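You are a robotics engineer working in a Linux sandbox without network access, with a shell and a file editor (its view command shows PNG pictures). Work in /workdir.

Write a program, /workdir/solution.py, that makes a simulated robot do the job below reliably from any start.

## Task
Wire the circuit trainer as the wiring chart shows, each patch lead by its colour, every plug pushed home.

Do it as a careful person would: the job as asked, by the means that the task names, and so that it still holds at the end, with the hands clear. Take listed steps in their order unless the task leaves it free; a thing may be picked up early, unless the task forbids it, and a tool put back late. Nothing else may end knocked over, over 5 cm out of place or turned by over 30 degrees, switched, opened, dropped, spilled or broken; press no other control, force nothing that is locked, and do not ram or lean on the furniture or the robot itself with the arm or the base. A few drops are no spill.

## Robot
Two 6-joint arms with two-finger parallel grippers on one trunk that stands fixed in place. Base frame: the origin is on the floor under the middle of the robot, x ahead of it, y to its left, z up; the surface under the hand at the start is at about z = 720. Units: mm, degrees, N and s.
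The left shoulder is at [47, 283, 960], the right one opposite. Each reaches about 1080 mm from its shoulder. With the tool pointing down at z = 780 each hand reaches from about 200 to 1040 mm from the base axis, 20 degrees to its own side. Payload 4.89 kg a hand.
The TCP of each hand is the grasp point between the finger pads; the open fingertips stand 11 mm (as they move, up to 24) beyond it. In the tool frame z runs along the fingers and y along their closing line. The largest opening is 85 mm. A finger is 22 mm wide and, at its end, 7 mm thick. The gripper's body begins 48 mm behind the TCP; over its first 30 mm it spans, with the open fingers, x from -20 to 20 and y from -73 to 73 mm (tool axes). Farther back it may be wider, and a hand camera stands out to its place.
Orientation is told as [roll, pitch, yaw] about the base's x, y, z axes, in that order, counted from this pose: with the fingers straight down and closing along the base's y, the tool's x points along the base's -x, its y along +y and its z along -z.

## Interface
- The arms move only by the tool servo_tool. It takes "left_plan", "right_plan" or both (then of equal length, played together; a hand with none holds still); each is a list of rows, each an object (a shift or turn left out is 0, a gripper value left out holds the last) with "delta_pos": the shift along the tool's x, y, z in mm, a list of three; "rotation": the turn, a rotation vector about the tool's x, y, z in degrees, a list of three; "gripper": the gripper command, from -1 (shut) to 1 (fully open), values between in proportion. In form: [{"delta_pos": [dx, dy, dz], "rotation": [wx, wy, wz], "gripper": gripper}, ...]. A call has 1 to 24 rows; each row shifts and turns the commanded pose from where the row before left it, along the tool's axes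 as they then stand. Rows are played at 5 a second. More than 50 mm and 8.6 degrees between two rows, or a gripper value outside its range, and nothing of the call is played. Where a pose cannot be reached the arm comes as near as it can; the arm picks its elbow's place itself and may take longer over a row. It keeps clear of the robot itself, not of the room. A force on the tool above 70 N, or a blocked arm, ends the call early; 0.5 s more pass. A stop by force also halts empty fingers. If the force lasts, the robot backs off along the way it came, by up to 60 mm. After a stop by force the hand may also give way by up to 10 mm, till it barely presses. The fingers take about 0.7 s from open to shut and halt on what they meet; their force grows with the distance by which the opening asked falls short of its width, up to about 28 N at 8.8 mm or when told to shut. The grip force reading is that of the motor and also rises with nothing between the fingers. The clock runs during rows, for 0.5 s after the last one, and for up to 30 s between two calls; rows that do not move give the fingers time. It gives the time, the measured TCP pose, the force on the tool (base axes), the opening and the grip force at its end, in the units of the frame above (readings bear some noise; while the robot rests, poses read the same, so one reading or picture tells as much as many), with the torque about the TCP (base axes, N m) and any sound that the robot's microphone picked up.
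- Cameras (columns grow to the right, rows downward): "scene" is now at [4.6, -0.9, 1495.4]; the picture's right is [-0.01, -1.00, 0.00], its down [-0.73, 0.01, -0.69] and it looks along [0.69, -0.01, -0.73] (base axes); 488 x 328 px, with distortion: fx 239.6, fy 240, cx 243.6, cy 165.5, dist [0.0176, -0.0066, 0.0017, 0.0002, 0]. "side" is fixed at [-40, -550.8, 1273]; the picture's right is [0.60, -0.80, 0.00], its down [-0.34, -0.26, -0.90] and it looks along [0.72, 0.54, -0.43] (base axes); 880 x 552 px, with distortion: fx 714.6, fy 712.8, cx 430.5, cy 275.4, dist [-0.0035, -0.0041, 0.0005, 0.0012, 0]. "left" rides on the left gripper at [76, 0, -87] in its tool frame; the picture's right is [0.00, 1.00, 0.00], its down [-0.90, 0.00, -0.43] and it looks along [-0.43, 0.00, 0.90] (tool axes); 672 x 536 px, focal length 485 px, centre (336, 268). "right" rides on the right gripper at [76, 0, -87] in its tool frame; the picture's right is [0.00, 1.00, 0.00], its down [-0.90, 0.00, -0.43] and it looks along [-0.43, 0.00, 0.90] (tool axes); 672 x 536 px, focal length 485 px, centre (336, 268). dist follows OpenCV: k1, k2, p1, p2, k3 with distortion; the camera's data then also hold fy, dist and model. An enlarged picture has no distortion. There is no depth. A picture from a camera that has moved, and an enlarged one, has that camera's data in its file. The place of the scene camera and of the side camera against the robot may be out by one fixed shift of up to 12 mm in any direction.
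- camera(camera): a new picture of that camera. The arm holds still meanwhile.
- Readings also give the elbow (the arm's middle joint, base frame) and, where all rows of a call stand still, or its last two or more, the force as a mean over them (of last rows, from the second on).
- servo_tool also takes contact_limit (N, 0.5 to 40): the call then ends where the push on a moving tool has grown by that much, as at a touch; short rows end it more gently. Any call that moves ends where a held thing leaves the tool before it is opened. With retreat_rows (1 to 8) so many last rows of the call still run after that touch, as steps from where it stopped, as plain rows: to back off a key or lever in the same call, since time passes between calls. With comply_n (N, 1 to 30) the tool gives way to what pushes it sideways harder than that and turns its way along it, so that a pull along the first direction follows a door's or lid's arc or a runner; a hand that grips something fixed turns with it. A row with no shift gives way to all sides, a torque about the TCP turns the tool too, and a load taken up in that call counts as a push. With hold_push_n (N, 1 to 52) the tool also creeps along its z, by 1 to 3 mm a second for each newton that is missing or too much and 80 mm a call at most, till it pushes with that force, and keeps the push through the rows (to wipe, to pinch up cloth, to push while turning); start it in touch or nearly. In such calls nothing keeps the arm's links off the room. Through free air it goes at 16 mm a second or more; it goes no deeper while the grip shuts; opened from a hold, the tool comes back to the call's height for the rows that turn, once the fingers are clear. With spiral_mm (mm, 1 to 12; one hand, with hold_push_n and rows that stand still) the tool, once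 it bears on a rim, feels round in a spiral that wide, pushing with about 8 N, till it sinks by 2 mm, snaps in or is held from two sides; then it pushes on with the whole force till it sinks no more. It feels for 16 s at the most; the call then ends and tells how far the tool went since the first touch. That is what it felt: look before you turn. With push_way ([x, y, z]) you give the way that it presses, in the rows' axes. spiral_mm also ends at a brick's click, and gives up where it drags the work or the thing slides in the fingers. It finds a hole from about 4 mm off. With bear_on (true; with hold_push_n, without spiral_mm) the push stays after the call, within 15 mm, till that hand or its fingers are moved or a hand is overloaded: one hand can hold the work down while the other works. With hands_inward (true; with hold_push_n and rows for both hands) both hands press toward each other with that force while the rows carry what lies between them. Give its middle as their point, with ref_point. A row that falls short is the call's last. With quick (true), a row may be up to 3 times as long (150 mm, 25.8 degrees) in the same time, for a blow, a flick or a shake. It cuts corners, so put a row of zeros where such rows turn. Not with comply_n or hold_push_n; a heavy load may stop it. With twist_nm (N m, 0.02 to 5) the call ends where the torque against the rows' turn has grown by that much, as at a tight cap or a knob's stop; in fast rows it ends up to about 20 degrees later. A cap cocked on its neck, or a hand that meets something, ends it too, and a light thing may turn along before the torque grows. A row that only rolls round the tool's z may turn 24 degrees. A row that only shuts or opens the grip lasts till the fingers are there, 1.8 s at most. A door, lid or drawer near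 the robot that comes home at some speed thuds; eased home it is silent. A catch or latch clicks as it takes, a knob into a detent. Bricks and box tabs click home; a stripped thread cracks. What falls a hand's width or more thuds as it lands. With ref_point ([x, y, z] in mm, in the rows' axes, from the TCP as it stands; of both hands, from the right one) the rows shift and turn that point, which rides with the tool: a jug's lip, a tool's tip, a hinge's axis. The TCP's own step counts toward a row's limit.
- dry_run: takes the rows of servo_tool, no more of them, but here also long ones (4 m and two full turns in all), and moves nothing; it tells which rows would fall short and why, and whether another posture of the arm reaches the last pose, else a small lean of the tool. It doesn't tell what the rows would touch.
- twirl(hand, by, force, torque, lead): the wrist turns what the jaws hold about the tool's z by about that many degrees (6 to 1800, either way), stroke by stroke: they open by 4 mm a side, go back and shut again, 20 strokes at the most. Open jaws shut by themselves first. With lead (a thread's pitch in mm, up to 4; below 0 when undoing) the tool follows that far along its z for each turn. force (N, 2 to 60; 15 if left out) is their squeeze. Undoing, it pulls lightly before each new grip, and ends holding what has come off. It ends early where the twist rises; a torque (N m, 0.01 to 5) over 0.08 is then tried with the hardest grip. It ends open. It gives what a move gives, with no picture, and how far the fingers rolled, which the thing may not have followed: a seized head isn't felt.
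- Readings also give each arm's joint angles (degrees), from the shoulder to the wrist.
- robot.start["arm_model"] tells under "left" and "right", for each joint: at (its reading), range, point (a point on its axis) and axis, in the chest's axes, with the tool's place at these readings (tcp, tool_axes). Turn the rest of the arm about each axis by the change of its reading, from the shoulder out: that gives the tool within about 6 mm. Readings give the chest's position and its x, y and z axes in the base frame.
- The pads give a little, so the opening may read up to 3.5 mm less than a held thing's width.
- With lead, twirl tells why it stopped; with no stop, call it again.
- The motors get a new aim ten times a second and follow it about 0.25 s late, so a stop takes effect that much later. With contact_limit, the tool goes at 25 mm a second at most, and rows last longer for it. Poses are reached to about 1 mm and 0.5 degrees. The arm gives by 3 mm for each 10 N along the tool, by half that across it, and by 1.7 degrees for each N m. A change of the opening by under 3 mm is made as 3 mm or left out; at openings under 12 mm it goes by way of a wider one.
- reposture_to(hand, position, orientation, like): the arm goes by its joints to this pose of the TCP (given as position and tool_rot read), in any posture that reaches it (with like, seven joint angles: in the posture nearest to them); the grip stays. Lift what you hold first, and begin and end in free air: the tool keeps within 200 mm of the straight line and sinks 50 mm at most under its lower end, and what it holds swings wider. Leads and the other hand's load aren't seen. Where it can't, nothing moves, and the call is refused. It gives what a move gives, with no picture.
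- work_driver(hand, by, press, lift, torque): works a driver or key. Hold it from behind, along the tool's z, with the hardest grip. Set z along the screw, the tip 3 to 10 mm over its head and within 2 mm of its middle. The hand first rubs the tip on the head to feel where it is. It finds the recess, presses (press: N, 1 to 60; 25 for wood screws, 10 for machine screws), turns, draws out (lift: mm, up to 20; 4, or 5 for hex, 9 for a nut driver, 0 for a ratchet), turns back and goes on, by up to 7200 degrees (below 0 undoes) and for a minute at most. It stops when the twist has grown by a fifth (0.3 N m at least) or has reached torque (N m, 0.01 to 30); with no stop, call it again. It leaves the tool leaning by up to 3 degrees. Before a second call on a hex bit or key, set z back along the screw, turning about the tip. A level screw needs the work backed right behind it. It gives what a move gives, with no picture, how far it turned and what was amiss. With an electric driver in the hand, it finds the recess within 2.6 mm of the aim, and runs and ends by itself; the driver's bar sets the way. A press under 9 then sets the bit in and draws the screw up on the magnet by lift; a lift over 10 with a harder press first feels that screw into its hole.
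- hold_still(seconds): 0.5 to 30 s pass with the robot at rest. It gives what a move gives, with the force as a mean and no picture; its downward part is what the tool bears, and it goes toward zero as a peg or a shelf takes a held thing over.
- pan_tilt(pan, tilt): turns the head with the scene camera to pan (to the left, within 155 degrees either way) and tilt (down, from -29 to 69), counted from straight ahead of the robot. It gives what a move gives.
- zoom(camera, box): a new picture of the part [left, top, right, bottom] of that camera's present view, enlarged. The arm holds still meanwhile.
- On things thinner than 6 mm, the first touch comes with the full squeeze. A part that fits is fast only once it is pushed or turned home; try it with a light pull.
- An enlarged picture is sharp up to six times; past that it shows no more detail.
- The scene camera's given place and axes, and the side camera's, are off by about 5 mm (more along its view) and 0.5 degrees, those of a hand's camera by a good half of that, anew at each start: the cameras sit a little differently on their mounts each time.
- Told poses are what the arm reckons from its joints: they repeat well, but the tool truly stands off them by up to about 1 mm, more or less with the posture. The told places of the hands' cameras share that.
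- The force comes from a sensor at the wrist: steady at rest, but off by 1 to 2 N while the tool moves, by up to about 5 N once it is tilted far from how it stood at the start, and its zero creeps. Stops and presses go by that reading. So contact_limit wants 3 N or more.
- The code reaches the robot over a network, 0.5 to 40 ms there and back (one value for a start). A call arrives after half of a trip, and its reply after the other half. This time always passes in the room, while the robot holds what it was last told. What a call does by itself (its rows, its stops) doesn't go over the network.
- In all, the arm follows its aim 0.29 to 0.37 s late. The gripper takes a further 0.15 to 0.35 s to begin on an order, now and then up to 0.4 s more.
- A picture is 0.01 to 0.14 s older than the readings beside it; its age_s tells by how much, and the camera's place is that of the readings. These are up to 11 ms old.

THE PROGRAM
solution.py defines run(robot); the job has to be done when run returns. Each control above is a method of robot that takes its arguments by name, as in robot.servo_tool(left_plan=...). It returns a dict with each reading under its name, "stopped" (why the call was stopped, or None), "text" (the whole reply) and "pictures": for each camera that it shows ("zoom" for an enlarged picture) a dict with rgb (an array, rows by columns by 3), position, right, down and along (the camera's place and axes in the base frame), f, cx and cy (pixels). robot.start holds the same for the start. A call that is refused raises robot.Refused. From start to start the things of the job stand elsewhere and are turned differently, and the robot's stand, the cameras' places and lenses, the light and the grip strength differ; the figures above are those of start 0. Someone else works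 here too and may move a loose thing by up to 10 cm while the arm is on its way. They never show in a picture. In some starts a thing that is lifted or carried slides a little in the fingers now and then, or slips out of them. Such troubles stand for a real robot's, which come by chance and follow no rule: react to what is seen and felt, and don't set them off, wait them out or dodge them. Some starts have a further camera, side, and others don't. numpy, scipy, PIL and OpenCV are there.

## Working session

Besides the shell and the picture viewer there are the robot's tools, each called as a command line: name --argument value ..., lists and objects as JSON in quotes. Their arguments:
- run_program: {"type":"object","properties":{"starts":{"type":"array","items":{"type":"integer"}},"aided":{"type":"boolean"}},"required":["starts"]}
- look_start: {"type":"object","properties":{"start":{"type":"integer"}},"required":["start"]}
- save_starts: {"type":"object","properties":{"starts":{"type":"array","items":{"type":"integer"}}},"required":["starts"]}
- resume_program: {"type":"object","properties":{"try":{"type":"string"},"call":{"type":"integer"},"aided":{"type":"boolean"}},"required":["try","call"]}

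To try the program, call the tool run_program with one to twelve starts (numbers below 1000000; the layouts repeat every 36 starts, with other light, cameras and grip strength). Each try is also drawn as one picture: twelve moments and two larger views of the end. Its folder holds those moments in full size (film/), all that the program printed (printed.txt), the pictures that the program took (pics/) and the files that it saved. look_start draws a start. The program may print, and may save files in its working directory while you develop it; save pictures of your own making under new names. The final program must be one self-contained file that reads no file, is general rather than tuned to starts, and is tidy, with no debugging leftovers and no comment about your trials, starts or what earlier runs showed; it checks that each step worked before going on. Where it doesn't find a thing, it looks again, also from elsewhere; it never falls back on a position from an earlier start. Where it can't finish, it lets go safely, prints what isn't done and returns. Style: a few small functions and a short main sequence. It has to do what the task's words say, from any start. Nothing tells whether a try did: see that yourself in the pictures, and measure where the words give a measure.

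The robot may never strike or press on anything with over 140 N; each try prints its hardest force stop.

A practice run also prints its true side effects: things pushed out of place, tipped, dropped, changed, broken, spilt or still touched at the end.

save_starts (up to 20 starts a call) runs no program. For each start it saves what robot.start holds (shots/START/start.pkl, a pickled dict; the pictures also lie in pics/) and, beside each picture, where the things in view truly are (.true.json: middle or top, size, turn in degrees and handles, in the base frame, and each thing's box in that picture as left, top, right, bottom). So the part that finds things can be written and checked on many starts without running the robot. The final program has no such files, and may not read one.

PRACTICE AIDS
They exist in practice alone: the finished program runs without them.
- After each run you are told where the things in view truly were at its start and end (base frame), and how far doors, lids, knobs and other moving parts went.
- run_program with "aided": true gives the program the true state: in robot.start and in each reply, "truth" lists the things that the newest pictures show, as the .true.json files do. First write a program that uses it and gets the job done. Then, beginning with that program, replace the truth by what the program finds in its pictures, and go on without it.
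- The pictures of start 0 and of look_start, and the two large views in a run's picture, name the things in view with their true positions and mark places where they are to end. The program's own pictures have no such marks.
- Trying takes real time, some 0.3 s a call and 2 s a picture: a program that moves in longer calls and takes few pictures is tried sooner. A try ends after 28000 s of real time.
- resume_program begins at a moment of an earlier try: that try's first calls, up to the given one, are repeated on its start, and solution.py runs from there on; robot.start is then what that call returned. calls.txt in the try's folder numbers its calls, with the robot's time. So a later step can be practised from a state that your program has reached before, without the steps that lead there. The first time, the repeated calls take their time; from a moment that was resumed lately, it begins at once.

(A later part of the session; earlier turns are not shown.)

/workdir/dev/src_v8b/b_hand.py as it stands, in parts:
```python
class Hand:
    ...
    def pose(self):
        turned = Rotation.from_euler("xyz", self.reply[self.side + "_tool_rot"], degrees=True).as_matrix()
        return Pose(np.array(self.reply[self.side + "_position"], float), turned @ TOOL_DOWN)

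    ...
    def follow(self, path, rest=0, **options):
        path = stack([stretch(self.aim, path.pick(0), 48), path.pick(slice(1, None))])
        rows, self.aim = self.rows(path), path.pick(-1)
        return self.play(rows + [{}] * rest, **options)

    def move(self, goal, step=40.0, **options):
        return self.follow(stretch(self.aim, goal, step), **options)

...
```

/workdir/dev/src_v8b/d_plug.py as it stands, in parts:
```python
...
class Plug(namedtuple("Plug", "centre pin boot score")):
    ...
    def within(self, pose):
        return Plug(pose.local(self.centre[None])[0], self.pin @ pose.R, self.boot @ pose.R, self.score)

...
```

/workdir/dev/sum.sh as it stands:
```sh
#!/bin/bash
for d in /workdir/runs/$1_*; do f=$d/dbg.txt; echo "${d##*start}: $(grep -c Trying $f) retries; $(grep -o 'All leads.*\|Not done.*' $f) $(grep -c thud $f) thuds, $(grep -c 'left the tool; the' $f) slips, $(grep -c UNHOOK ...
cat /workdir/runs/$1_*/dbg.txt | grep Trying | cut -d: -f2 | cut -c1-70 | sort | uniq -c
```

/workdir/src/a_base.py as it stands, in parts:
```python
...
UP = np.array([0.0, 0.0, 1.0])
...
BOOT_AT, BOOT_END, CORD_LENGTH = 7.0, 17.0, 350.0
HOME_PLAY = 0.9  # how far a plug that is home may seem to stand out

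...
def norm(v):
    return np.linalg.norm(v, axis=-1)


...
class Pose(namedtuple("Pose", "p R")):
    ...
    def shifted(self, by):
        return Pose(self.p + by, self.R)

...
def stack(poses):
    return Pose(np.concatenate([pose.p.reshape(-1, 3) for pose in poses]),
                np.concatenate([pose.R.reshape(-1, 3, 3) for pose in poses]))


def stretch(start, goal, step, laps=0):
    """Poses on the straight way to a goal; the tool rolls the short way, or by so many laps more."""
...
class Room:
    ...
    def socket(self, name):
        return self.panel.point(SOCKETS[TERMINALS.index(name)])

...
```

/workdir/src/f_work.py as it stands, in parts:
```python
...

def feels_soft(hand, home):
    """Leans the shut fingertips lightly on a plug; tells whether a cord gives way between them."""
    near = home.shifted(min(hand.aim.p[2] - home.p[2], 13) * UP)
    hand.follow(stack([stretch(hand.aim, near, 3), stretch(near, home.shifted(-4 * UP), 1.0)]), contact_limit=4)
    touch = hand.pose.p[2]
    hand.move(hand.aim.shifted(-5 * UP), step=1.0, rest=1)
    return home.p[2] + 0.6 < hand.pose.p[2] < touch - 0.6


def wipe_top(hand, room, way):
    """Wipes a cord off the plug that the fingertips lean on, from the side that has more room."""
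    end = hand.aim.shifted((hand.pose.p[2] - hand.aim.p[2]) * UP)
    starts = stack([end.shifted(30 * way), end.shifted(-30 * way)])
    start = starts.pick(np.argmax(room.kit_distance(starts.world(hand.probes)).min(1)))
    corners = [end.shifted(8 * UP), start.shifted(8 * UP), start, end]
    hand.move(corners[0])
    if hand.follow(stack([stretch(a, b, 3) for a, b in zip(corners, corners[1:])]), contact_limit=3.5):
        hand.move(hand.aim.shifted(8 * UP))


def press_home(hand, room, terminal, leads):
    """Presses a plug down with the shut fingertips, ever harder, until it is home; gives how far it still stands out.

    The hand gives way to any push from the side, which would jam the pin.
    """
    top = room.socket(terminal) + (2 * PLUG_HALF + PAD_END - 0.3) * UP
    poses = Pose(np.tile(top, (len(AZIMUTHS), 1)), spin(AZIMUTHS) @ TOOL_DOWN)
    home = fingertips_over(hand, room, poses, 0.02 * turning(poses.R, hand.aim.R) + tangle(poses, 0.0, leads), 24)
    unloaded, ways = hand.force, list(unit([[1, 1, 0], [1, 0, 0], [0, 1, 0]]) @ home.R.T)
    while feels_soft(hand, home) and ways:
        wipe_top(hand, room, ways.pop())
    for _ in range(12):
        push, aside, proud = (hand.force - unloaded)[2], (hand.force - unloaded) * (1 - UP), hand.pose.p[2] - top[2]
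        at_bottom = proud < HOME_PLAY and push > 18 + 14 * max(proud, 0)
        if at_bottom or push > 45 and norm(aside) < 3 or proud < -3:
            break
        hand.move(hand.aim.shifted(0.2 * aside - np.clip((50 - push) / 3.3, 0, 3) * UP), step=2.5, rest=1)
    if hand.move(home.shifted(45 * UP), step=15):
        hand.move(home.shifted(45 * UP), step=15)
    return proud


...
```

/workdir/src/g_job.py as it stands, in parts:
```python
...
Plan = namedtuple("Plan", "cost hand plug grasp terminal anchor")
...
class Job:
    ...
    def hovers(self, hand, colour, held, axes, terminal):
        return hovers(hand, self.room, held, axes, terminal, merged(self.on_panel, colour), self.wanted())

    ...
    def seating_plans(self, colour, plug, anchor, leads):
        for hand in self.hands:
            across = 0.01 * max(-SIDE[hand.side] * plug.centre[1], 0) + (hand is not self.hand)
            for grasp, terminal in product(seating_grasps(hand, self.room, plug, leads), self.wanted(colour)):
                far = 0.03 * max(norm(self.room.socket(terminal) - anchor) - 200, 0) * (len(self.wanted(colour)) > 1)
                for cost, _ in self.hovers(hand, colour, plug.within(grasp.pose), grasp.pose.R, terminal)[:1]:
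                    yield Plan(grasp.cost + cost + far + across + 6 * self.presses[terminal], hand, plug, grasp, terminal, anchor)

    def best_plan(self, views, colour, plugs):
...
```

View /workdir/dev/n133.png

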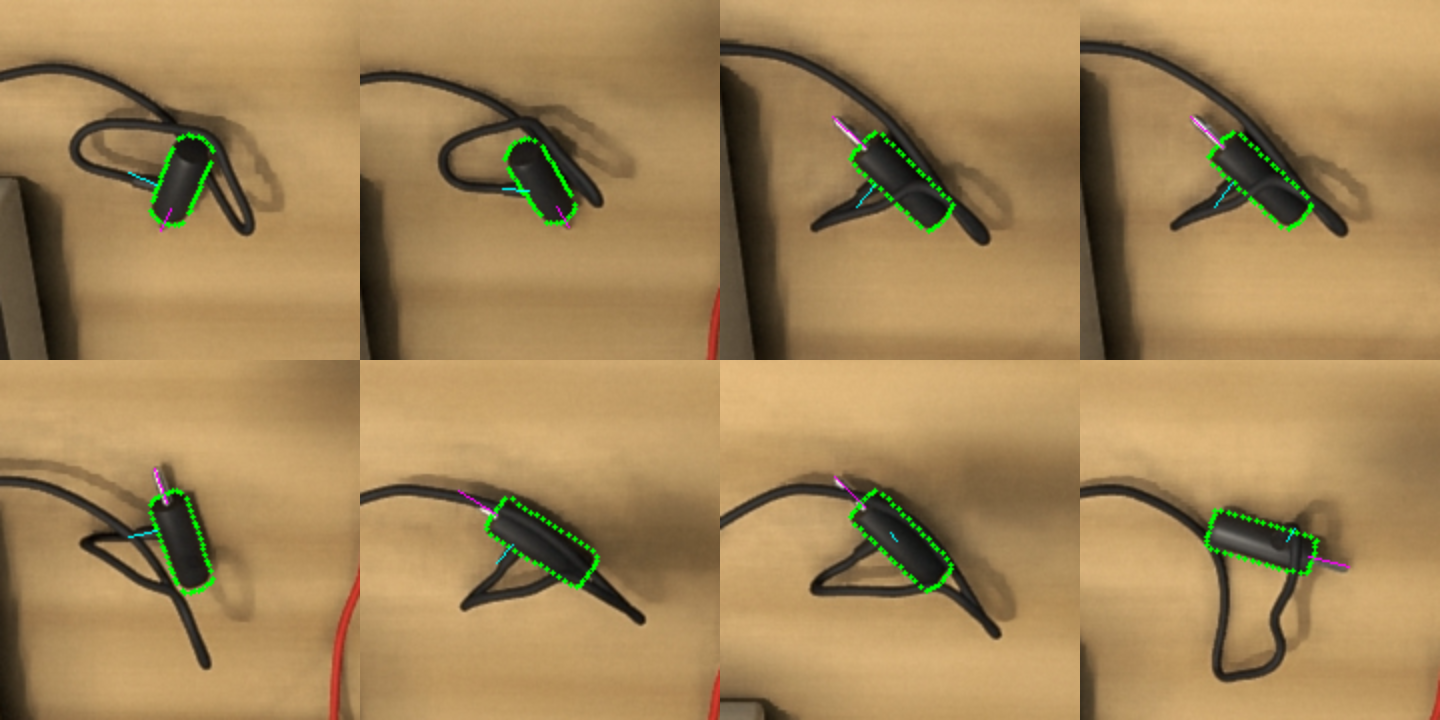

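```bash
cd /workdir && python - <<'E'
p='src/f_work.py'; s=open(p).read()
old=s[s.index('def feels_soft('):s.index('def wipe_top(')]
new='''def touch_top(hand, home):
    """Lowers the shut fingertips until they just touch a plug; gives how far it stands out."""
    near = home.shifted(min(hand.aim.p[2] - home.p[2], 13) * UP)
    hand.follow(stack([stretch(hand.aim, near, 3), stretch(near, home.shifted(-4 * UP), 1.0)]), contact_limit=4)
    return hand.pose.p[2] - home.p[2]


def feels_soft(hand, home):
    """Leans the shut fingertips lightly on a plug; tells whether a cord gives way between them."""
    touch = touch_top(hand, home)
    hand.move(hand.aim.shifted(-5 * UP), step=1.0, rest=1)
    return 0.6 < hand.pose.p[2] - home.p[2] < touch - 0.6


'''
s=s.replace(old,new)
s=s.replace('''    if hand.move(home.shifted(45 * UP), step=15):
        hand.move(home.shifted(45 * UP), step=15)
    return proud
''','''    hand.move(hand.pose.shifted(2 * UP), step=8, rest=1)
    proud = touch_top(hand, home)
    hand.move(home.shifted(45 * UP), step=15)
    return proud
''')
s=s.replace('''    The hand gives way to any push from the side, which would jam the pin.
''','''    A cord on its top is wiped off first. The hand gives way to any push from the side, which would jam the pin.
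''')
open(p,'w').write(s)
p='src/a_base.py'; s=open(p).read()
s=s.replace("HOME_PLAY = 0.9","HOME_PLAY = 1.2"); open(p,'w').write(s)
p='src/g_job.py'; s=open(p).read()
s=s.replace('''                for cost, _ in self.hovers(hand, colour, plug.within(grasp.pose), grasp.pose.R, terminal)[:1]:
                    yield Plan(grasp.cost + cost + far + across + 6 * self.presses[terminal], hand, plug, grasp, terminal, anchor)
''','''                refused = 6 * self.presses[terminal] * (norm(self.room.socket(terminal) - plug.centre) < 35)
                for cost, _ in self.hovers(hand, colour, plug.within(grasp.pose), grasp.pose.R, terminal)[:1]:
                    yield Plan(grasp.cost + cost + far + across + refused, hand, plug, grasp, terminal, anchor)
''')
open(p,'w').write(s)
E
diff -r dev/src_v8b src; dev/mk.sh
```

```text
diff -r dev/src_v8b/a_base.py src/a_base.py
53a54
> HOME_PLAY = 1.2  # how far a plug that is home may seem to stand out
diff -r dev/src_v8b/f_work.py src/f_work.py
160a161,185
> def touch_top(hand, home):
>     """Lowers the shut fingertips until they just touch a plug; gives how far it stands out."""
>     near = home.shifted(min(hand.aim.p[2] - home.p[2], 13) * UP)
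>     hand.follow(stack([stretch(hand.aim, near, 3), stretch(near, home.shifted(-4 * UP), 1.0)]), contact_limit=4)
>     return hand.pose.p[2] - home.p[2]
> 
> 
> def feels_soft(hand, home):
>     """Leans the shut fingertips lightly on a plug; tells whether a cord gives way between them."""
>     touch = touch_top(hand, home)
>     hand.move(hand.aim.shifted(-5 * UP), step=1.0, rest=1)
>     return 0.6 < hand.pose.p[2] - home.p[2] < touch - 0.6
> 
> 
> def wipe_top(hand, room, way):
>     """Wipes a cord off the plug that the fingertips lean on, from the side that has more room."""
>     end = hand.aim.shifted((hand.pose.p[2] - hand.aim.p[2]) * UP)
>     starts = stack([end.shifted(30 * way), end.shifted(-30 * way)])
>     start = starts.pick(np.argmax(room.kit_distance(starts.world(hand.probes)).min(1)))
>     corners = [end.shifted(8 * UP), start.shifted(8 * UP), start, end]
>     hand.move(corners[0])
>     if hand.follow(stack([stretch(a, b, 3) for a, b in zip(corners, corners[1:])]), contact_limit=3.5):
>         hand.move(hand.aim.shifted(8 * UP))
> 
> 
164c189
<     The hand gives way to any push from the side, which would jam the pin.
---
>     A cord on its top is wiped off first. The hand gives way to any push from the side, which would jam the pin.
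169,170c194,196
<     unloaded, near = hand.force, home.shifted(9 * UP)
<     hand.follow(stack([stretch(hand.aim, near, 3), stretch(near, home.shifted(-6 * UP), 1.0)]), rest=1)
---
>     unloaded, ways = hand.force, list(unit([[1, 1, 0], [1, 0, 0], [0, 1, 0]]) @ home.R.T)
>     while feels_soft(hand, home) and ways:
>         wipe_top(hand, room, ways.pop())
173c199
<         at_bottom = proud < 1.8 and push > 18 + 14 * max(proud, 0)
---
>         at_bottom = proud < HOME_PLAY and push > 18 + 14 * max(proud, 0)
177,178c203,205
<     if hand.move(home.shifted(45 * UP), step=15):
<         hand.move(home.shifted(45 * UP), step=15)
---
>     hand.move(hand.pose.shifted(2 * UP), step=8, rest=1)
>     proud = touch_top(hand, home)
>     hand.move(home.shifted(45 * UP), step=15)
diff -r dev/src_v8b/g_job.py src/g_job.py
142a143
>                 refused = 6 * self.presses[terminal] * (norm(self.room.socket(terminal) - plug.centre) < 35)
144c145
<                     yield Plan(grasp.cost + cost + far + across + 6 * self.presses[terminal], hand, plug, grasp, terminal, anchor)
---
>                     yield Plan(grasp.cost + cost + far + across + refused, hand, plug, grasp, terminal, anchor)
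244,245c245,246
<         self.presses[name] = self.presses[name] + 1 if proud >= 2.2 else 0
<         if abs(proud) < 2.2:
---
>         self.presses[name] = self.presses[name] + 1 if proud >= HOME_PLAY else 0
>         if -2.2 < proud < HOME_PLAY:
289c290,293
<         """Presses every plug once more, since a tug on its cord may have lifted it."""
---
>         """Presses every standing plug once more, since a tug on it or on its cord may have lifted it."""
>         if any(self.presses.values()):
>             self.presses.clear()
>             self.review()
291,292c295,296
<             for name in self.ends(colour) & self.home:
<                 self.home.remove(name)
---
>             for name in self.ends(colour) & self.room.plugged:
>                 self.home.discard(name)
```

run_program --starts '[139,140,141,142,145,149,150,151,152,153,164,169]'

```text
start 139: the program ran to its end; ended at 2367 s after 1372 calls; force stops 0; side effects: none; picture: runs/053_start139/film.png
truly, at the start (base frame, mm): red patch lead middle [512.0, 351.0, 735.0]; red patch plug middle [592.0, 411.0, 735.0], turned 12.0 degrees; red patch plug middle [623.0, 340.0, 757.0], turned -90.0 degrees; black patch lead middle [604.0, 268.0, 747.0]; black patch plug middle [691.0, 306.0, 728.0], turned -12.0 degrees; black patch plug middle [688.0, 255.0, 730.0], turned -55.0 degrees; yellow patch lead middle [524.0, -168.0, 737.0]; yellow patch plug middle [623.0, -145.0, 757.0], turned -90.0 degrees; yellow patch plug middle [623.0, -190.0, 757.0], turned -90.0 degrees; blue patch lead middle [572.0, -277.0, 738.0]; blue patch plug middle [660.0, -248.0, 735.0], turned -57.0 degrees; blue patch plug middle [662.0, -353.0, 726.0], turned -34.0 degrees;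 circuit trainer middle [568.0, 50.0, 778.0], turned -90.0 degrees; trainer kit board middle [513.0, 50.0, 733.0], turned -90.0 degrees; wiring chart middle [842.0, 77.0, 853.0], turned -88.0 degrees
truly, at the end (base frame, mm): red patch lead middle [619.0, 186.0, 761.0]; red patch plug middle [550.0, 106.0, 783.0], turned 111.0 degrees; red patch plug middle [550.0, 176.0, 783.0], turned -170.0 degrees; black patch lead middle [509.0, 117.0, 777.0]; black patch plug middle [506.0, 106.0, 783.0], turned -96.0 degrees; black patch plug middle [550.0, -9.0, 783.0], turned -150.0 degrees; yellow patch lead middle [447.0, -69.0, 767.0]; yellow patch plug middle [550.0, -74.0, 783.0], turned -130.0 degrees; yellow patch plug middle [506.0, -9.0, 783.0], turned -86.0 degrees; blue patch lead middle [540.0, 66.0, 787.0]; blue patch plug middle [506.0, 176.0, 783.0], turned -138.0 degrees; blue patch plug middle [506.0, -74.0, 783.0], turned 135.0 degrees

start 140: the program ran to its end; ended at 1300 s after 777 calls; force stops 0; side effects: none; picture: runs/053_start140/film.png
truly, at the start (base frame, mm): red patch lead middle [460.0, 428.0, 735.0]; red patch plug middle [562.0, 506.0, 726.0], turned 13.0 degrees; red patch plug middle [547.0, 369.0, 735.0], turned 3.0 degrees; black patch lead middle [551.0, 335.0, 738.0]; black patch plug middle [648.0, 324.0, 726.0], turned 42.0 degrees; black patch plug middle [573.0, 295.0, 757.0], turned -90.0 degrees; yellow patch lead middle [474.0, -118.0, 737.0]; yellow patch plug middle [573.0, -95.0, 757.0], turned -90.0 degrees; yellow patch plug middle [573.0, -140.0, 757.0], turned -90.0 degrees; blue patch lead middle [538.0, -284.0, 731.0]; blue patch plug middle [573.0, -190.0, 757.0], turned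 -90.0 degrees; blue patch plug middle [614.0, -281.0, 726.0], turned 121.0 degrees; circuit trainer middle [518.0, 100.0, 778.0], turned -90.0 degrees; wiring chart middle [795.0, 4.0, 853.0], turned -104.0 degrees; trainer kit board middle [463.0, 100.0, 733.0], turned -90.0 degrees
truly, at the end (base frame, mm): red patch lead middle [418.0, 209.0, 779.0]; red patch plug middle [500.0, 225.0, 783.0], turned -147.0 degrees; red patch plug middle [500.0, 155.0, 783.0], turned -87.0 degrees; black patch lead middle [442.0, 167.0, 770.0]; black patch plug middle [500.0, 40.0, 783.0], turned -145.0 degrees; black patch plug middle [456.0, 155.0, 783.0], turned -91.0 degrees; yellow patch lead middle [403.0, -20.0, 769.0]; yellow patch plug middle [501.0, -25.0, 783.0], turned -146.0 degrees; yellow patch plug middle [456.0, 40.0, 783.0], turned -89.0 degrees; blue patch lead middle [470.0, 97.0, 788.0]; blue patch plug middle [456.0, 225.0, 783.0], turned -154.0 degrees; blue patch plug middle [457.0, -25.0, 783.0], turned -64.0 degrees

start 141: the program ran to its end; ended at 1420 s after 806 calls; force stops 0; side effects: none; picture: runs/053_start141/film.png
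truly, at the start (base frame, mm): red patch lead middle [543.0, 273.0, 737.0]; red patch plug middle [642.0, 289.0, 757.0], turned -94.0 degrees; red patch plug middle [639.0, 244.0, 757.0], turned -94.0 degrees; black patch lead middle [623.0, 151.0, 740.0]; black patch plug middle [722.0, 148.0, 726.0], turned -16.0 degrees; black patch plug middle [690.0, 66.0, 733.0], turned 5.0 degrees; yellow patch lead middle [542.0, -294.0, 742.0]; yellow patch plug middle [608.0, -240.0, 757.0], turned -94.0 degrees; yellow patch plug middle [649.0, -284.0, 736.0], turned -9.0 degrees; blue patch lead middle [536.0, -427.0, 731.0]; blue patch plug middle [602.0, -335.0, 757.0], turned -94.0 degrees; blue patch plug middle [592.0, -452.0, 726.0], turned 126.0 degrees; circuit trainer middle [566.0, -42.0, 778.0], turned -94.0 degrees; trainer kit board middle [511.0, -38.0, 733.0], turned -94.0 degrees
truly, at the end (base frame, mm): red patch lead middle [478.0, 75.0, 766.0]; red patch plug middle [556.0, 84.0, 783.0], turned -140.0 degrees; red patch plug middle [552.0, 14.0, 783.0], turned -79.0 degrees; black patch lead middle [545.0, -43.0, 783.0]; black patch plug middle [508.0, 17.0, 783.0], turned -79.0 degrees; black patch plug middle [544.0, -101.0, 783.0], turned 50.0 degrees; yellow patch lead middle [485.0, -205.0, 762.0]; yellow patch plug middle [540.0, -166.0, 783.0], turned -41.0 degrees; yellow patch plug middle [501.0, -98.0, 783.0], turned -69.0 degrees; blue patch lead middle [483.0, -42.0, 792.0]; blue patch plug middle [513.0, 87.0, 783.0], turned -119.0 degrees; blue patch plug middle [496.0, -163.0, 783.0], turned -82.0 degrees

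start 142: the program ran to its end; ended at 1403 s after 842 calls; force stops 0; side effects: none; picture: runs/053_start142/film.png
truly, at the start (base frame, mm): red patch lead middle [627.0, 271.0, 735.0]; red patch plug middle [706.0, 329.0, 735.0], turned 71.0 degrees; red patch plug middle [724.0, 249.0, 757.0], turned -92.0 degrees; black patch lead middle [863.0, 224.0, 744.0]; black patch plug middle [773.0, 194.0, 735.0], turned -166.0 degrees; black patch plug middle [810.0, 140.0, 726.0], turned -167.0 degrees; yellow patch lead middle [657.0, -226.0, 763.0]; yellow patch plug middle [765.0, -242.0, 735.0], turned 47.0 degrees; yellow patch plug middle [708.0, -281.0, 757.0], turned -92.0 degrees; blue patch lead middle [803.0, -380.0, 733.0]; blue patch plug middle [736.0, -313.0, 735.0], turned -22.0 degrees; blue patch plug middle [684.0, -414.0, 734.0], turned -65.0 degrees; circuit trainer middle [660.0, -40.0, 778.0], turned -92.0 degrees; trainer kit board middle [605.0, -38.0, 733.0], turned -92.0 degrees
truly, at the end (base frame, mm): red patch lead middle [612.0, 69.0, 782.0]; red patch plug middle [644.0, 16.0, 783.0], turned -99.0 degrees; red patch plug middle [646.0, 86.0, 783.0], turned -157.0 degrees; black patch lead middle [555.0, 18.0, 784.0]; black patch plug middle [600.0, 17.0, 783.0], turned -143.0 degrees; black patch plug middle [641.0, -99.0, 783.0], turned -139.0 degrees; yellow patch lead middle [575.0, -73.0, 799.0]; yellow patch plug middle [639.0, -164.0, 783.0], turned -175.0 degrees; yellow patch plug middle [597.0, -98.0, 783.0], turned -99.0 degrees; blue patch lead middle [631.0, -31.0, 782.0]; blue patch plug middle [602.0, 87.0, 783.0], turned 163.0 degrees; blue patch plug middle [595.0, -163.0, 783.0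], turned -118.0 degrees

start 145: the program ran to its end; ended at 1332 s after 815 calls; force stops 0; side effects: none; picture: runs/053_start145/film.png
truly, at the start (base frame, mm): red patch lead middle [637.0, 312.0, 760.0]; red patch plug middle [590.0, 407.0, 726.0], turned 104.0 degrees; red patch plug middle [654.0, 314.0, 735.0], turned -22.0 degrees; black patch lead middle [646.0, 266.0, 772.0]; black patch plug middle [682.0, 241.0, 735.0], turned 26.0 degrees; black patch plug middle [690.0, 191.0, 729.0], turned 12.0 degrees; yellow patch lead middle [521.0, -202.0, 737.0]; yellow patch plug middle [619.0, -180.0, 757.0], turned -91.0 degrees; yellow patch plug middle [619.0, -225.0, 757.0], turned -91.0 degrees; blue patch lead middle [565.0, -280.0, 743.0]; blue patch plug middle [671.0, -266.0, 735.0], turned -24.0 degrees; blue patch plug middle [624.0, -369.0, 729.0], turned -123.0 degrees; circuit trainer middle [566.0, 15.0, 778.0], turned -91.0 degrees; wiring chart middle [828.0, -7.0, 853.0], turned -87.0 degrees; trainer kit board middle [511.0, 16.0, 733.0], turned -91.0 degrees
truly, at the end (base frame, mm): red patch lead middle [513.0, 159.0, 776.0]; red patch plug middle [550.0, 141.0, 783.0], turned 172.0 degrees; red patch plug middle [549.0, 70.0, 783.0], turned 166.0 degrees; black patch lead middle [491.0, 84.0, 779.0]; black patch plug middle [505.0, 71.0, 783.0], turned -121.0 degrees; black patch plug middle [548.0, -45.0, 783.0], turned -124.0 degrees; yellow patch lead middle [451.0, -106.0, 769.0]; yellow patch plug middle [548.0, -110.0, 783.0], turned -147.0 degrees; yellow patch plug middle [504.0, -44.0, 783.0], turned -85.0 degrees; blue patch lead middle [506.0, 2.0, 796.0]; blue patch plug middle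 [506.0, 141.0, 783.0], turned 113.0 degrees; blue patch plug middle [504.0, -109.0, 783.0], turned -101.0 degrees

start 149: the program ran to its end; ended at 2048 s after 1264 calls; force stops 0; side effects: none; picture: runs/053_start149/film.png
truly, at the start (base frame, mm): red patch lead middle [686.0, 321.0, 736.0]; red patch plug middle [796.0, 354.0, 735.0], turned -10.0 degrees; red patch plug middle [773.0, 290.0, 757.0], turned -90.0 degrees; black patch lead middle [812.0, 197.0, 766.0]; black patch plug middle [811.0, 252.0, 735.0], turned -28.0 degrees; black patch plug middle [846.0, 170.0, 729.0], turned 64.0 degrees; yellow patch lead middle [867.0, -192.0, 773.0]; yellow patch plug middle [800.0, -204.0, 735.0], turned -9.0 degrees; yellow patch plug middle [805.0, -242.0, 735.0], turned -26.0 degrees; blue patch lead middle [749.0, -374.0, 731.0]; blue patch plug middle [773.0, -290.0, 757.0], turned -90.0 degrees; blue patch plug middle [822.0, -347.0, 735.0], turned 125.0 degrees; circuit trainer middle [718.0, 0.0, 778.0], turned -90.0 degrees; trainer kit board middle [663.0, 0.0, 733.0], turned -90.0 degrees
truly, at the end (base frame, mm): red patch lead middle [615.0, 110.0, 780.0]; red patch plug middle [679.0, 117.0, 783.0], turned -153.0 degrees; red patch plug middle [685.0, 47.0, 783.0], turned -68.0 degrees; black patch lead middle [634.0, -53.0, 772.0]; black patch plug middle [641.0, 43.0, 783.0], turned -83.0 degrees; black patch plug middle [694.0, -68.0, 783.0], turned -170.0 degrees; yellow patch lead middle [696.0, -55.0, 794.0]; yellow patch plug middle [699.0, -133.0, 783.0], turned -149.0 degrees; yellow patch plug middle [650.0, -71.0, 783.0], turned -55.0 degrees; blue patch lead middle [640.0, -3.0, 791.0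]; blue patch plug middle [656.0, -136.0, 783.0], turned -90.0 degrees; blue patch plug middle [635.0, 113.0, 783.0], turned -48.0 degrees

start 150: the program ran to its end; ended at 1423 s after 872 calls; force stops 0; side effects: none; picture: runs/053_start150/film.png
truly, at the start (base frame, mm): red patch lead middle [532.0, 381.0, 735.0]; red patch plug middle [634.0, 447.0, 726.0], turned 9.0 degrees; red patch plug middle [623.0, 340.0, 757.0], turned -90.0 degrees; black patch lead middle [642.0, 275.0, 742.0]; black patch plug middle [673.0, 305.0, 735.0], turned 39.0 degrees; black patch plug middle [700.0, 227.0, 729.0], turned 57.0 degrees; yellow patch lead middle [524.0, -168.0, 737.0]; yellow patch plug middle [623.0, -145.0, 757.0], turned -90.0 degrees; yellow patch plug middle [623.0, -190.0, 757.0], turned -90.0 degrees; blue patch lead middle [603.0, -273.0, 751.0]; blue patch plug middle [670.0, -208.0, 735.0], turned 120.0 degrees; blue patch plug middle [667.0, -277.0, 735.0], turned -168.0 degrees; circuit trainer middle [568.0, 50.0, 778.0], turned -90.0 degrees; trainer kit board middle [513.0, 50.0, 733.0], turned -90.0 degrees; wiring chart middle [859.0, 101.0, 853.0], turned -96.0 degrees
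truly, at the end (base frame, mm): red patch lead middle [480.0, 164.0, 779.0]; red patch plug middle [550.0, 175.0, 783.0], turned -160.0 degrees; red patch plug middle [550.0, 105.0, 783.0], turned -73.0 degrees; black patch lead middle [480.0, 15.0, 765.0]; black patch plug middle [506.0, 105.0, 783.0], turned -111.0 degrees; black patch plug middle [550.0, -10.0, 783.0], turned 36.0 degrees; yellow patch lead middle [443.0, -79.0, 765.0]; yellow patch plug middle [551.0, -75.0, 783.0], turned -77.0 degrees; yellow patch plug middle [506.0, -10.0, 783.0], turned -76.0 degrees; blue patch lead middle [513.0, 24.0, 790.0]; blue patch plug middle [506.0, 175.0, 783.0], turned 104.0 degrees; blue patch plug middle [506.0, -75.0, 783.0], turned 176.0 degrees

start 151: the program ran to its end; ended at 1686 s after 1141 calls; force stops 0; side effects: none; picture: runs/053_start151/film.png
truly, at the start (base frame, mm): red patch lead middle [634.0, 398.0, 734.0]; red patch plug middle [737.0, 437.0, 726.0], turned 52.0 degrees; red patch plug middle [720.0, 342.0, 757.0], turned -91.0 degrees; black patch lead middle [699.0, 307.0, 748.0]; black patch plug middle [754.0, 281.0, 735.0], turned -19.0 degrees; black patch plug middle [718.0, 247.0, 757.0], turned -91.0 degrees; yellow patch lead middle [660.0, -216.0, 746.0]; yellow patch plug middle [711.0, -143.0, 757.0], turned -91.0 degrees; yellow patch plug middle [751.0, -216.0, 735.0], turned 78.0 degrees; blue patch lead middle [779.0, -398.0, 726.0]; blue patch plug middle [729.0, -314.0, 735.0], turned 71.0 degrees; blue patch plug middle [763.0, -353.0, 726.0], turned -153.0 degrees; circuit trainer middle [660.0, 53.0, 778.0], turned -91.0 degrees; trainer kit board middle [605.0, 54.0, 733.0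], turned -91.0 degrees; wiring chart middle [926.0, -32.0, 853.0], turned -98.0 degrees
truly, at the end (base frame, mm): red patch lead middle [579.0, 176.0, 780.0]; red patch plug middle [644.0, 178.0, 783.0], turned -157.0 degrees; red patch plug middle [643.0, 108.0, 783.0], turned -76.0 degrees; black patch lead middle [588.0, 123.0, 774.0]; black patch plug middle [641.0, -7.0, 783.0], turned -175.0 degrees; black patch plug middle [599.0, 109.0, 783.0], turned -103.0 degrees; yellow patch lead middle [627.0, -29.0, 795.0]; yellow patch plug middle [640.0, -72.0, 783.0], turned -22.0 degrees; yellow patch plug middle [597.0, -6.0, 783.0], turned -119.0 degrees; blue patch lead middle [561.0, 62.0, 776.0]; blue patch plug middle [601.0, 179.0, 783.0], turned -65.0 degrees; blue patch plug middle [596.0, -71.0, 783.0], turned -126.0 degrees

start 152: the program ran to its end; ended at 1477 s after 934 calls; force stops 0; side effects: none; picture: runs/053_start152/film.png
truly, at the start (base frame, mm): red patch lead middle [681.0, 483.0, 726.0]; red patch plug middle [699.0, 413.0, 726.0], turned -50.0 degrees; red patch plug middle [720.0, 386.0, 733.0], turned 109.0 degrees; black patch lead middle [726.0, 265.0, 756.0]; black patch plug middle [783.0, 237.0, 726.0], turned 16.0 degrees; black patch plug middle [750.0, 228.0, 735.0], turned 28.0 degrees; yellow patch lead middle [692.0, -182.0, 757.0]; yellow patch plug middle [749.0, -211.0, 735.0], turned 0.0 degrees; yellow patch plug middle [720.0, -233.0, 757.0], turned -90.0 degrees; blue patch lead middle [689.0, -291.0, 744.0]; blue patch plug middle [750.0, -297.0, 735.0], turned 2.0 degrees; blue patch plug middle [700.0, -384.0, 729.0], turned -62.0 degrees; circuit trainer middle [663.0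, 7.0, 778.0], turned -90.0 degrees; trainer kit board middle [608.0, 6.0, 733.0], turned -90.0 degrees; wiring chart middle [910.0, 63.0, 853.0], turned -90.0 degrees
truly, at the end (base frame, mm): red patch lead middle [687.0, 170.0, 772.0]; red patch plug middle [645.0, 132.0, 783.0], turned -167.0 degrees; red patch plug middle [645.0, 62.0, 783.0], turned 104.0 degrees; black patch lead middle [570.0, 59.0, 787.0]; yellow patch lead middle [579.0, -18.0, 766.0]; yellow patch plug middle [647.0, -118.0, 783.0], turned -148.0 degrees; yellow patch plug middle [602.0, -54.0, 783.0], turned -90.0 degrees; blue patch lead middle [591.0, 2.0, 790.0]; blue patch plug middle [601.0, 131.0, 783.0], turned -138.0 degrees; blue patch plug middle [603.0, -119.0, 783.0], turned -76.0 degrees

start 153: the program ran to its end; ended at 1439 s after 886 calls; force stops 0; side effects: none; picture: runs/053_start153/film.png
truly, at the start (base frame, mm): red patch lead middle [667.0, 431.0, 733.0]; red patch plug middle [692.0, 424.0, 735.0], turned -15.0 degrees; red patch plug middle [724.0, 348.0, 757.0], turned -90.0 degrees; black patch lead middle [711.0, 295.0, 756.0]; black patch plug middle [772.0, 323.0, 735.0], turned 62.0 degrees; black patch plug middle [781.0, 244.0, 735.0], turned -74.0 degrees; yellow patch lead middle [620.0, -156.0, 738.0]; yellow patch plug middle [720.0, -137.0, 757.0], turned -90.0 degrees; yellow patch plug middle [719.0, -181.0, 757.0], turned -96.0 degrees; blue patch lead middle [628.0, -267.0, 738.0]; blue patch plug middle [663.0, -188.0, 735.0], turned 164.0 degrees; blue patch plug middle [726.0, -326.0, 730.0], turned -98.0 degrees; circuit trainer middle [666.0, 59.0, 778.0], turned -90.0 degrees; trainer kit board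 middle [611.0, 59.0, 733.0], turned -90.0 degrees
truly, at the end (base frame, mm): red patch lead middle [697.0, 217.0, 779.0]; red patch plug middle [643.0, 138.0, 783.0], turned 168.0 degrees; red patch plug middle [651.0, 208.0, 783.0], turned -161.0 degrees; black patch lead middle [622.0, 167.0, 791.0]; black patch plug middle [599.0, 143.0, 783.0], turned -149.0 degrees; black patch plug middle [630.0, 24.0, 783.0], turned -168.0 degrees; yellow patch lead middle [524.0, -19.0, 765.0]; yellow patch plug middle [623.0, -41.0, 783.0], turned -146.0 degrees; yellow patch plug middle [587.0, 29.0, 783.0], turned -104.0 degrees; blue patch lead middle [586.0, 88.0, 794.0]; blue patch plug middle [607.0, 213.0, 783.0], turned -57.0 degrees; blue patch plug middle [579.0, -36.0, 783.0], turned -91.0 degrees

start 164: the program ran to its end; ended at 1623 s after 994 calls; force stops 0; side effects: none; picture: runs/053_start164/film.png
truly, at the start (base frame, mm): red patch lead middle [641.0, 331.0, 741.0]; red patch plug middle [673.0, 385.0, 757.0], turned -90.0 degrees; red patch plug middle [701.0, 324.0, 735.0], turned 5.0 degrees; black patch lead middle [656.0, 244.0, 740.0]; black patch plug middle [736.0, 303.0, 726.0], turned -6.0 degrees; black patch plug middle [757.0, 181.0, 726.0], turned -14.0 degrees; yellow patch lead middle [711.0, -127.0, 783.0]; yellow patch plug middle [737.0, -138.0, 726.0], turned -1.0 degrees; yellow patch plug middle [717.0, -189.0, 735.0], turned 25.0 degrees; blue patch lead middle [650.0, -261.0, 738.0]; blue patch plug middle [703.0, -222.0, 735.0], turned 2.0 degrees; blue patch plug middle [653.0, -314.0, 735.0], turned 90.0 degrees; circuit trainer middle [618.0, 50.0, 778.0], turned -90.0 degrees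; wiring chart middle [881.0, 109.0, 853.0], turned -90.0 degrees; trainer kit board middle [563.0, 50.0, 733.0], turned -90.0 degrees
truly, at the end (base frame, mm): red patch lead middle [593.0, 196.0, 773.0]; red patch plug middle [600.0, 175.0, 783.0], turned -166.0 degrees; red patch plug middle [600.0, 105.0, 783.0], turned 64.0 degrees; black patch lead middle [554.0, 72.0, 793.0]; black patch plug middle [600.0, -10.0, 783.0], turned -160.0 degrees; black patch plug middle [556.0, 105.0, 783.0], turned -129.0 degrees; yellow patch lead middle [538.0, 26.0, 772.0]; yellow patch plug middle [600.0, -75.0, 783.0], turned 168.0 degrees; yellow patch plug middle [556.0, -10.0, 783.0], turned -96.0 degrees; blue patch lead middle [542.0, 46.0, 787.0]; blue patch plug middle [556.0, 175.0, 783.0], turned -74.0 degrees; blue patch plug middle [556.0, -75.0, 783.0], turned -68.0 degrees

start 169: the program ran to its end; ended at 1431 s after 872 calls; force stops 0; side effects: none; picture: runs/053_start169/film.png
truly, at the start (base frame, mm): red patch lead middle [584.0, 285.0, 735.0]; red patch plug middle [689.0, 337.0, 729.0], turned 35.0 degrees; red patch plug middle [673.0, 240.0, 757.0], turned -90.0 degrees; black patch lead middle [671.0, 179.0, 741.0]; black patch plug middle [761.0, 161.0, 727.0], turned 87.0 degrees; black patch plug middle [673.0, 145.0, 757.0], turned -90.0 degrees; yellow patch lead middle [574.0, -268.0, 737.0]; yellow patch plug middle [673.0, -245.0, 757.0], turned -90.0 degrees; yellow patch plug middle [673.0, -290.0, 757.0], turned -90.0 degrees; blue patch lead middle [596.0, -388.0, 735.0]; blue patch plug middle [640.0, -319.0, 735.0], turned -21.0 degrees; blue patch plug middle [683.0, -442.0, 726.0],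 turned -123.0 degrees; circuit trainer middle [618.0, -50.0, 778.0], turned -90.0 degrees; wiring chart middle [852.0, -97.0, 853.0], turned -93.0 degrees; trainer kit board middle [563.0, -50.0, 733.0], turned -90.0 degrees
truly, at the end (base frame, mm): red patch lead middle [536.0, 65.0, 776.0]; red patch plug middle [600.0, 75.0, 783.0], turned -163.0 degrees; red patch plug middle [600.0, 5.0, 783.0], turned -61.0 degrees; black patch lead middle [584.0, -21.0, 783.0]; black patch plug middle [600.0, -110.0, 783.0], turned 56.0 degrees; black patch plug middle [556.0, 5.0, 783.0], turned -88.0 degrees; yellow patch lead middle [504.0, -166.0, 769.0]; yellow patch plug middle [601.0, -175.0, 783.0], turned -153.0 degrees; yellow patch plug middle [557.0, -110.0, 783.0], turned -93.0 degrees; blue patch lead middle [515.0, -74.0, 772.0]; blue patch plug middle [556.0, 75.0, 783.0], turned -87.0 degrees; blue patch plug middle [557.0, -175.0, 783.0], turned -111.0 degrees
```

```bash
cd /workdir; cp -r src dev/src_v9; dev/sum.sh 053; for d in runs/053_*; do echo "${d##*start}: $(grep pressed $d/dbg.txt | awk '{printf "%s%s ", $5,$6}')"; done; grep -h -A3 "SOFT" runs/053_*/dbg.txt | grep -v force | cut -c1-90; grep -h firm runs/053_*/dbg.txt | awk '{split($4,a,"/");split($5,b,"/"); printf "%.1f\n", a[1]-b[1]}' | sort -n | uniq -c | tr '\n' ';'
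```

```text
139: 10 retries; All leads are wired. 0 thuds, 0 slips, 1 unhooks, 0 held, 3 laid; ; pecks 1 1 1 1 1 2 1 12 1 2 4 
140: 0 retries; All leads are wired. 0 thuds, 0 slips, 0 unhooks, 1 held, 2 laid; ; pecks 4 2 1 1 1 1 1 1 
141: 0 retries; All leads are wired. 0 thuds, 0 slips, 0 unhooks, 0 held, 2 laid; ; pecks 1 1 1 1 1 2 1 1 
142: 0 retries; All leads are wired. 0 thuds, 0 slips, 0 unhooks, 0 held, 4 laid; ; pecks 1 2 1 1 1 1 2 3 
145: 0 retries; All leads are wired. 0 thuds, 0 slips, 0 unhooks, 0 held, 4 laid; ; pecks 1 2 1 1 1 1 1 1 
149: 4 retries; All leads are wired. 0 thuds, 2 slips, 0 unhooks, 2 held, 7 laid; slid -11,-6,5; pecks 2 1 1 1 1 1 1 1 1 
150: 0 retries; All leads are wired. 0 thuds, 0 slips, 0 unhooks, 0 held, 3 laid; ; pecks 1 1 1 1 2 1 1 2 
151: 2 retries; All leads are wired. 0 thuds, 2 slips, 0 unhooks, 0 held, 4 laid; ; pecks 1 5 1 1 1 1 1 1 
152: 1 retries; All leads are wired. 0 thuds, 2 slips, 0 unhooks, 0 held, 4 laid; ; pecks 1 1 1 1 3 1 1 11 
153: 1 retries; All leads are wired. 0 thuds, 0 slips, 1 unhooks, 5 held, 1 laid; slid -11,23,-6; pecks 3 6 1 6 1 3 1 1 
164: 0 retries; All leads are wired. 1 thuds, 0 slips, 0 unhooks, 0 held, 6 laid; ; pecks 1 1 1 1 2 1 1 1 
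169: 0 retries; All leads are wired. 0 thuds, 0 slips, 0 unhooks, 0 held, 2 laid; ; pecks 1 2 2 1 3 1 6 14 
      1  no loose black plug could be found and reached
      3  the fingers did not close on the plug
      1  the left hand did not arrive (out of reach)
      1  the left hand did not arrive (stopped in row 2 (left hand)
      1  the pin did not find socket 13
      1  the pin did not find socket N
      1  the plug did not go home in socket 96
      4  the plug did not go home in socket N
      1  the right hand did not arrive (stopped in row 10 (right hand)
      1  the right hand did not arrive (stopped in row 2 (right hand)
      1  the right hand did not arrive (stopped in row 4 (right hand)
      1  the right hand was stopped in row 5 (right hand)
      1  there is no clear way for the left hand
139: l-0.41 l-0.11 l-0.31 l-0.41 r-0.65 r-0.55 r-0.35 r-4.25 l-0.31 l-3.91 r1.35 r1.35 r-0.35 r-0.55 r-0.35 r-0.65 r-0.55 r-0.45 r-0.45 r-0.45 r-0.35 
140: l0.17 l0.17 l0.17 l0.27 r0.02 r-0.18 r0.02 r-0.18 r0.12 r0.02 r-0.18 r0.02 r-0.28 r-0.08 r-0.08 r-0.08 
141: l0.05 l-0.05 l-0.05 l-0.05 r-0.60 r-0.70 r-0.50 r-0.30 r-0.60 r-0.70 r-0.50 r-0.50 r-0.50 r-0.50 r-0.60 r-0.70 
142: l0.35 l0.15 l0.15 l0.05 r0.24 r0.24 r0.34 r0.04 r0.14 r0.04 r0.34 r0.14 r0.24 r0.24 r-0.06 r0.34 
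145: l-0.49 l-0.39 l-0.39 l-0.29 r-0.27 r-0.17 r-0.27 r-0.27 r-0.27 r0.03 r-0.37 r-0.27 r-0.27 r0.03 r-0.27 r-0.57 
149: l-0.06 l-3.76 r-0.40 l0.04 l-0.06 l-0.36 r0.00 r-0.40 r-0.30 r-0.40 l0.14 l-0.06 l-0.06 l-0.16 l0.04 l0.04 l-0.06 l-0.16 l-0.06 
150: l-0.16 l-0.06 l-0.26 l-0.06 r-0.21 r-0.21 r-0.21 r-0.21 r-0.01 r-0.21 r-0.41 r-0.01 r-0.31 r0.09 r-0.21 r-0.31 r0.09 
151: l-0.23 l-0.23 l-0.53 r-0.49 r-0.59 r-0.59 r-0.49 l-0.13 l-0.33 l-0.33 l-0.43 l-0.33 l-0.13 l-0.43 l-0.53 l-0.43 l-0.43 l-0.43 
152: l-0.38 l-0.48 l-0.38 l-0.58 r-1.22 r-1.22 r-1.02 r-1.32 r-1.22 r-1.22 r-1.12 r-1.22 r-1.12 r-1.12 r-1.42 r-1.22 
153: l-0.16 l-0.06 l-0.06 l-0.16 r-0.06 r0.24 r0.04 r-0.16 r0.34 r0.04 r0.04 r0.04 r0.14 r0.14 r-0.06 r0.24 r0.14 r0.34 
164: l-0.55 l-0.65 l-0.65 l-0.55 r-0.43 r-0.33 l-0.55 r-0.43 r-0.43 r-0.33 r-0.43 r-0.43 r-0.33 r-0.53 r-0.43 r-0.53 
169: l-0.56 l-0.26 l-0.46 l-0.56 r-0.69 r-0.59 r-0.69 r-0.69 r-0.69 r-0.79 r-0.59 r-0.69 r-0.69 r-0.69 r-0.79 r-0.59 
1816.6 #1075   SOFT 7.8/3N 6.3/9N off [0.2 0.1]
1822.9 #1077   WIPE [ 0.  1. -0.] ends [ 0.1 -0.1 -0.5]
1826.8 #1079       firm 4.5/1N 4.4/10N off [0.5 0.5]
--
1875.2 #1108   SOFT 5.2/3N 3.8/8N off [0.2 0.3]
1881.5 #1110   WIPE [ 0.  1. -0.] ends [ 0.1 -0.1 -0.2]
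1885.1 #1112       firm 1.8/2N 1.7/11N off [ 0.4 -0.1]
--
1332.3 #763   SOFT 2.3/3N 1.3/11N off [ 1.3 -0.4]
1338.6 #765   WIPE [0. 1. 0.] ends [-1.1  0.1 -0.3]
1342.2 #767       firm -0.6/2N -0.7/13N off [-0.3 -0.1]
--
1208.3 #746   SOFT 3.2/2N 1.8/8N off [0.2 0.2]
1215.6 #749   WIPE [0. 1. 0.] ends [ 0.1 -0.3 -0.3]
1219.2 #751       firm 0.1/1N 0.0/10N off [0.2 0.3]
--
1238.8 #767   SOFT 2.9/2N 1.9/11N off [-0.2 -0.3]
1245.4 #770   WIPE [-0.  1.  0.] ends [-0.4 11.8  7.6]
1250.6 #772   SOFT 3.0/2N 1.8/9N off [0.9 0.1]
1256.7 #774   WIPE [ 1. -0.  0.] ends [-0.5  0.1 -0.6]
1260.4 #776       firm -0.1/1N -0.1/12N off [0.4 0.5]
--
1184.3 #752   SOFT 3.2/1N 2.1/10N off [ 0. -0.]
1190.7 #755   WIPE [-0.  1.  0.] ends [-0.1 11.5  7.4]
1195.7 #757   SOFT 3.2/1N 1.6/10N off [0.6 0.4]
1201.7 #759   WIPE [ 1. -0. -0.] ends [-0.5 -0.8 -0.4]
1205.2 #761       firm -0.2/1N -0.3/12N off [ 0.6 -0.1]
--
 143.0 #108   SOFT 2.8/1N 1.8/10N off [-0.  -0.3]
 149.8 #111   WIPE [0. 1. 0.] ends [ 2.9 -5.2  7.3]
 155.1 #113   SOFT 2.2/2N 1.3/10N off [-0.1 -0.7]
 161.6 #116   WIPE [ 1. -0.  0.] ends [-13.3  -6.5   8.1]
 167.3 #118       heard : snap
 167.3 #118   SOFT 1.6/1N 0.9/10N off [ 0.3 -1.3]
 173.8 #121   WIPE [0.7 0.7 0. ] ends [-10.    3.4   8. ]
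 179.4 #123       firm 1.1/1N 0.2/10N off [-0.  -0.6]
--
1060.1 #685   SOFT 5.7/1N 4.1/9N off [0.2 0.2]
1066.7 #688   WIPE [ 0.  1. -0.] ends [-8.9  1.3  7.4]
1071.9 #690   SOFT 4.3/1N 3.6/10N off [1.3 0.7]
1078.2 #693   WIPE [ 1. -0.  0.] ends [ -4.9 -12.8   7.7]
1083.7 #695       firm 3.6/1N 3.3/10N off [0.1 0.2]
--
 147.5 #104   SOFT 6.6/0N 5.9/10N off [0.1 0.2]
 153.6 #106   WIPE [-0.  1.  0.] ends [-0.9  0.8 -0.2]
 156.7 #108       firm 6.0/0N 5.8/11N off [-0.1  0. ]
--
 275.4 #183   SOFT 5.2/1N 4.5/9N off [0.8 0. ]
 281.4 #185   WIPE [0. 1. 0.] ends [-0.9  0.7  0.3]
 284.7 #187       firm 4.6/0N 4.3/10N off [ 0.4 -0.3]
--
 387.2 #258   SOFT 6.2/1N 5.4/10N off [ 1.1 -0.5]
 393.9 #261   WIPE [ 0.  1. -0.] ends [-4.8 -6.4  7.2]
 398.9 #263       firm 5.7/1N 5.4/11N off [ 0.1 -0.5]
--
1214.7 #765   SOFT 3.2/2N 2.1/9N off [0.4 0.5]
1221.7 #768   WIPE [-0.  1.  0.] ends [-0.9  0.1 -0.4]
1225.4 #770       firm 0.0/1N -0.1/11N off [-0.6  0.1]
--
1168.8 #754   SOFT 7.7/2N 6.3/9N off [ 0.6 -0.2]
1175.0 #756   WIPE [ 0.  1. -0.] ends [-1.1  0.4 -1. ]
1178.7 #758       firm 4.5/1N 4.4/11N off [ 0.1 -0.4]
--
1448.8 #910   SOFT 2.9/1N 1.9/7N off [0.  1.2]
1455.7 #913   WIPE [-0.  1.  0.] ends [-9.3  1.6  7.4]
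1461.2 #915   SOFT 2.9/1N 1.9/8N off [0.1 0.6]
1467.8 #918   WIPE [ 1. -0. -0.] ends [ 4.1 15.8  7.4]
1473.7 #920   SOFT 2.8/2N 1.5/8N off [-0.3 -0.3]
1479.9 #922   WIPE [0.7 0.7 0. ] ends [-0.6  0.1 -0.3]
1483.8 #924       firm -0.5/-0N -0.6/10N off [ 0.3 -0.7]
--
 854.1 #538   SOFT 7.2/0N 6.4/10N off [-0.1  0.5]
 860.2 #540   WIPE [0. 1. 0.] ends [0.2 0.  0. ]
 863.4 #542       firm 6.4/0N 5.9/11N off [0.8 0.3]
--
1200.2 #754   SOFT 6.0/0N 5.1/9N off [0.9 0.6]
1206.2 #756   WIPE [ 0.  1. -0.] ends [-1.  -0.5  0.2]
1209.4 #758       firm 5.2/0N 5.2/10N off [-0.  -0.1]
      1 -0.2;     15 0.0;    137 0.1;     30 0.2;     13 0.3;      3 0.5;      1 0.7;      1 0.9;      1 3.1;      1 5.0;      1 5.2;      1 5.3;
```

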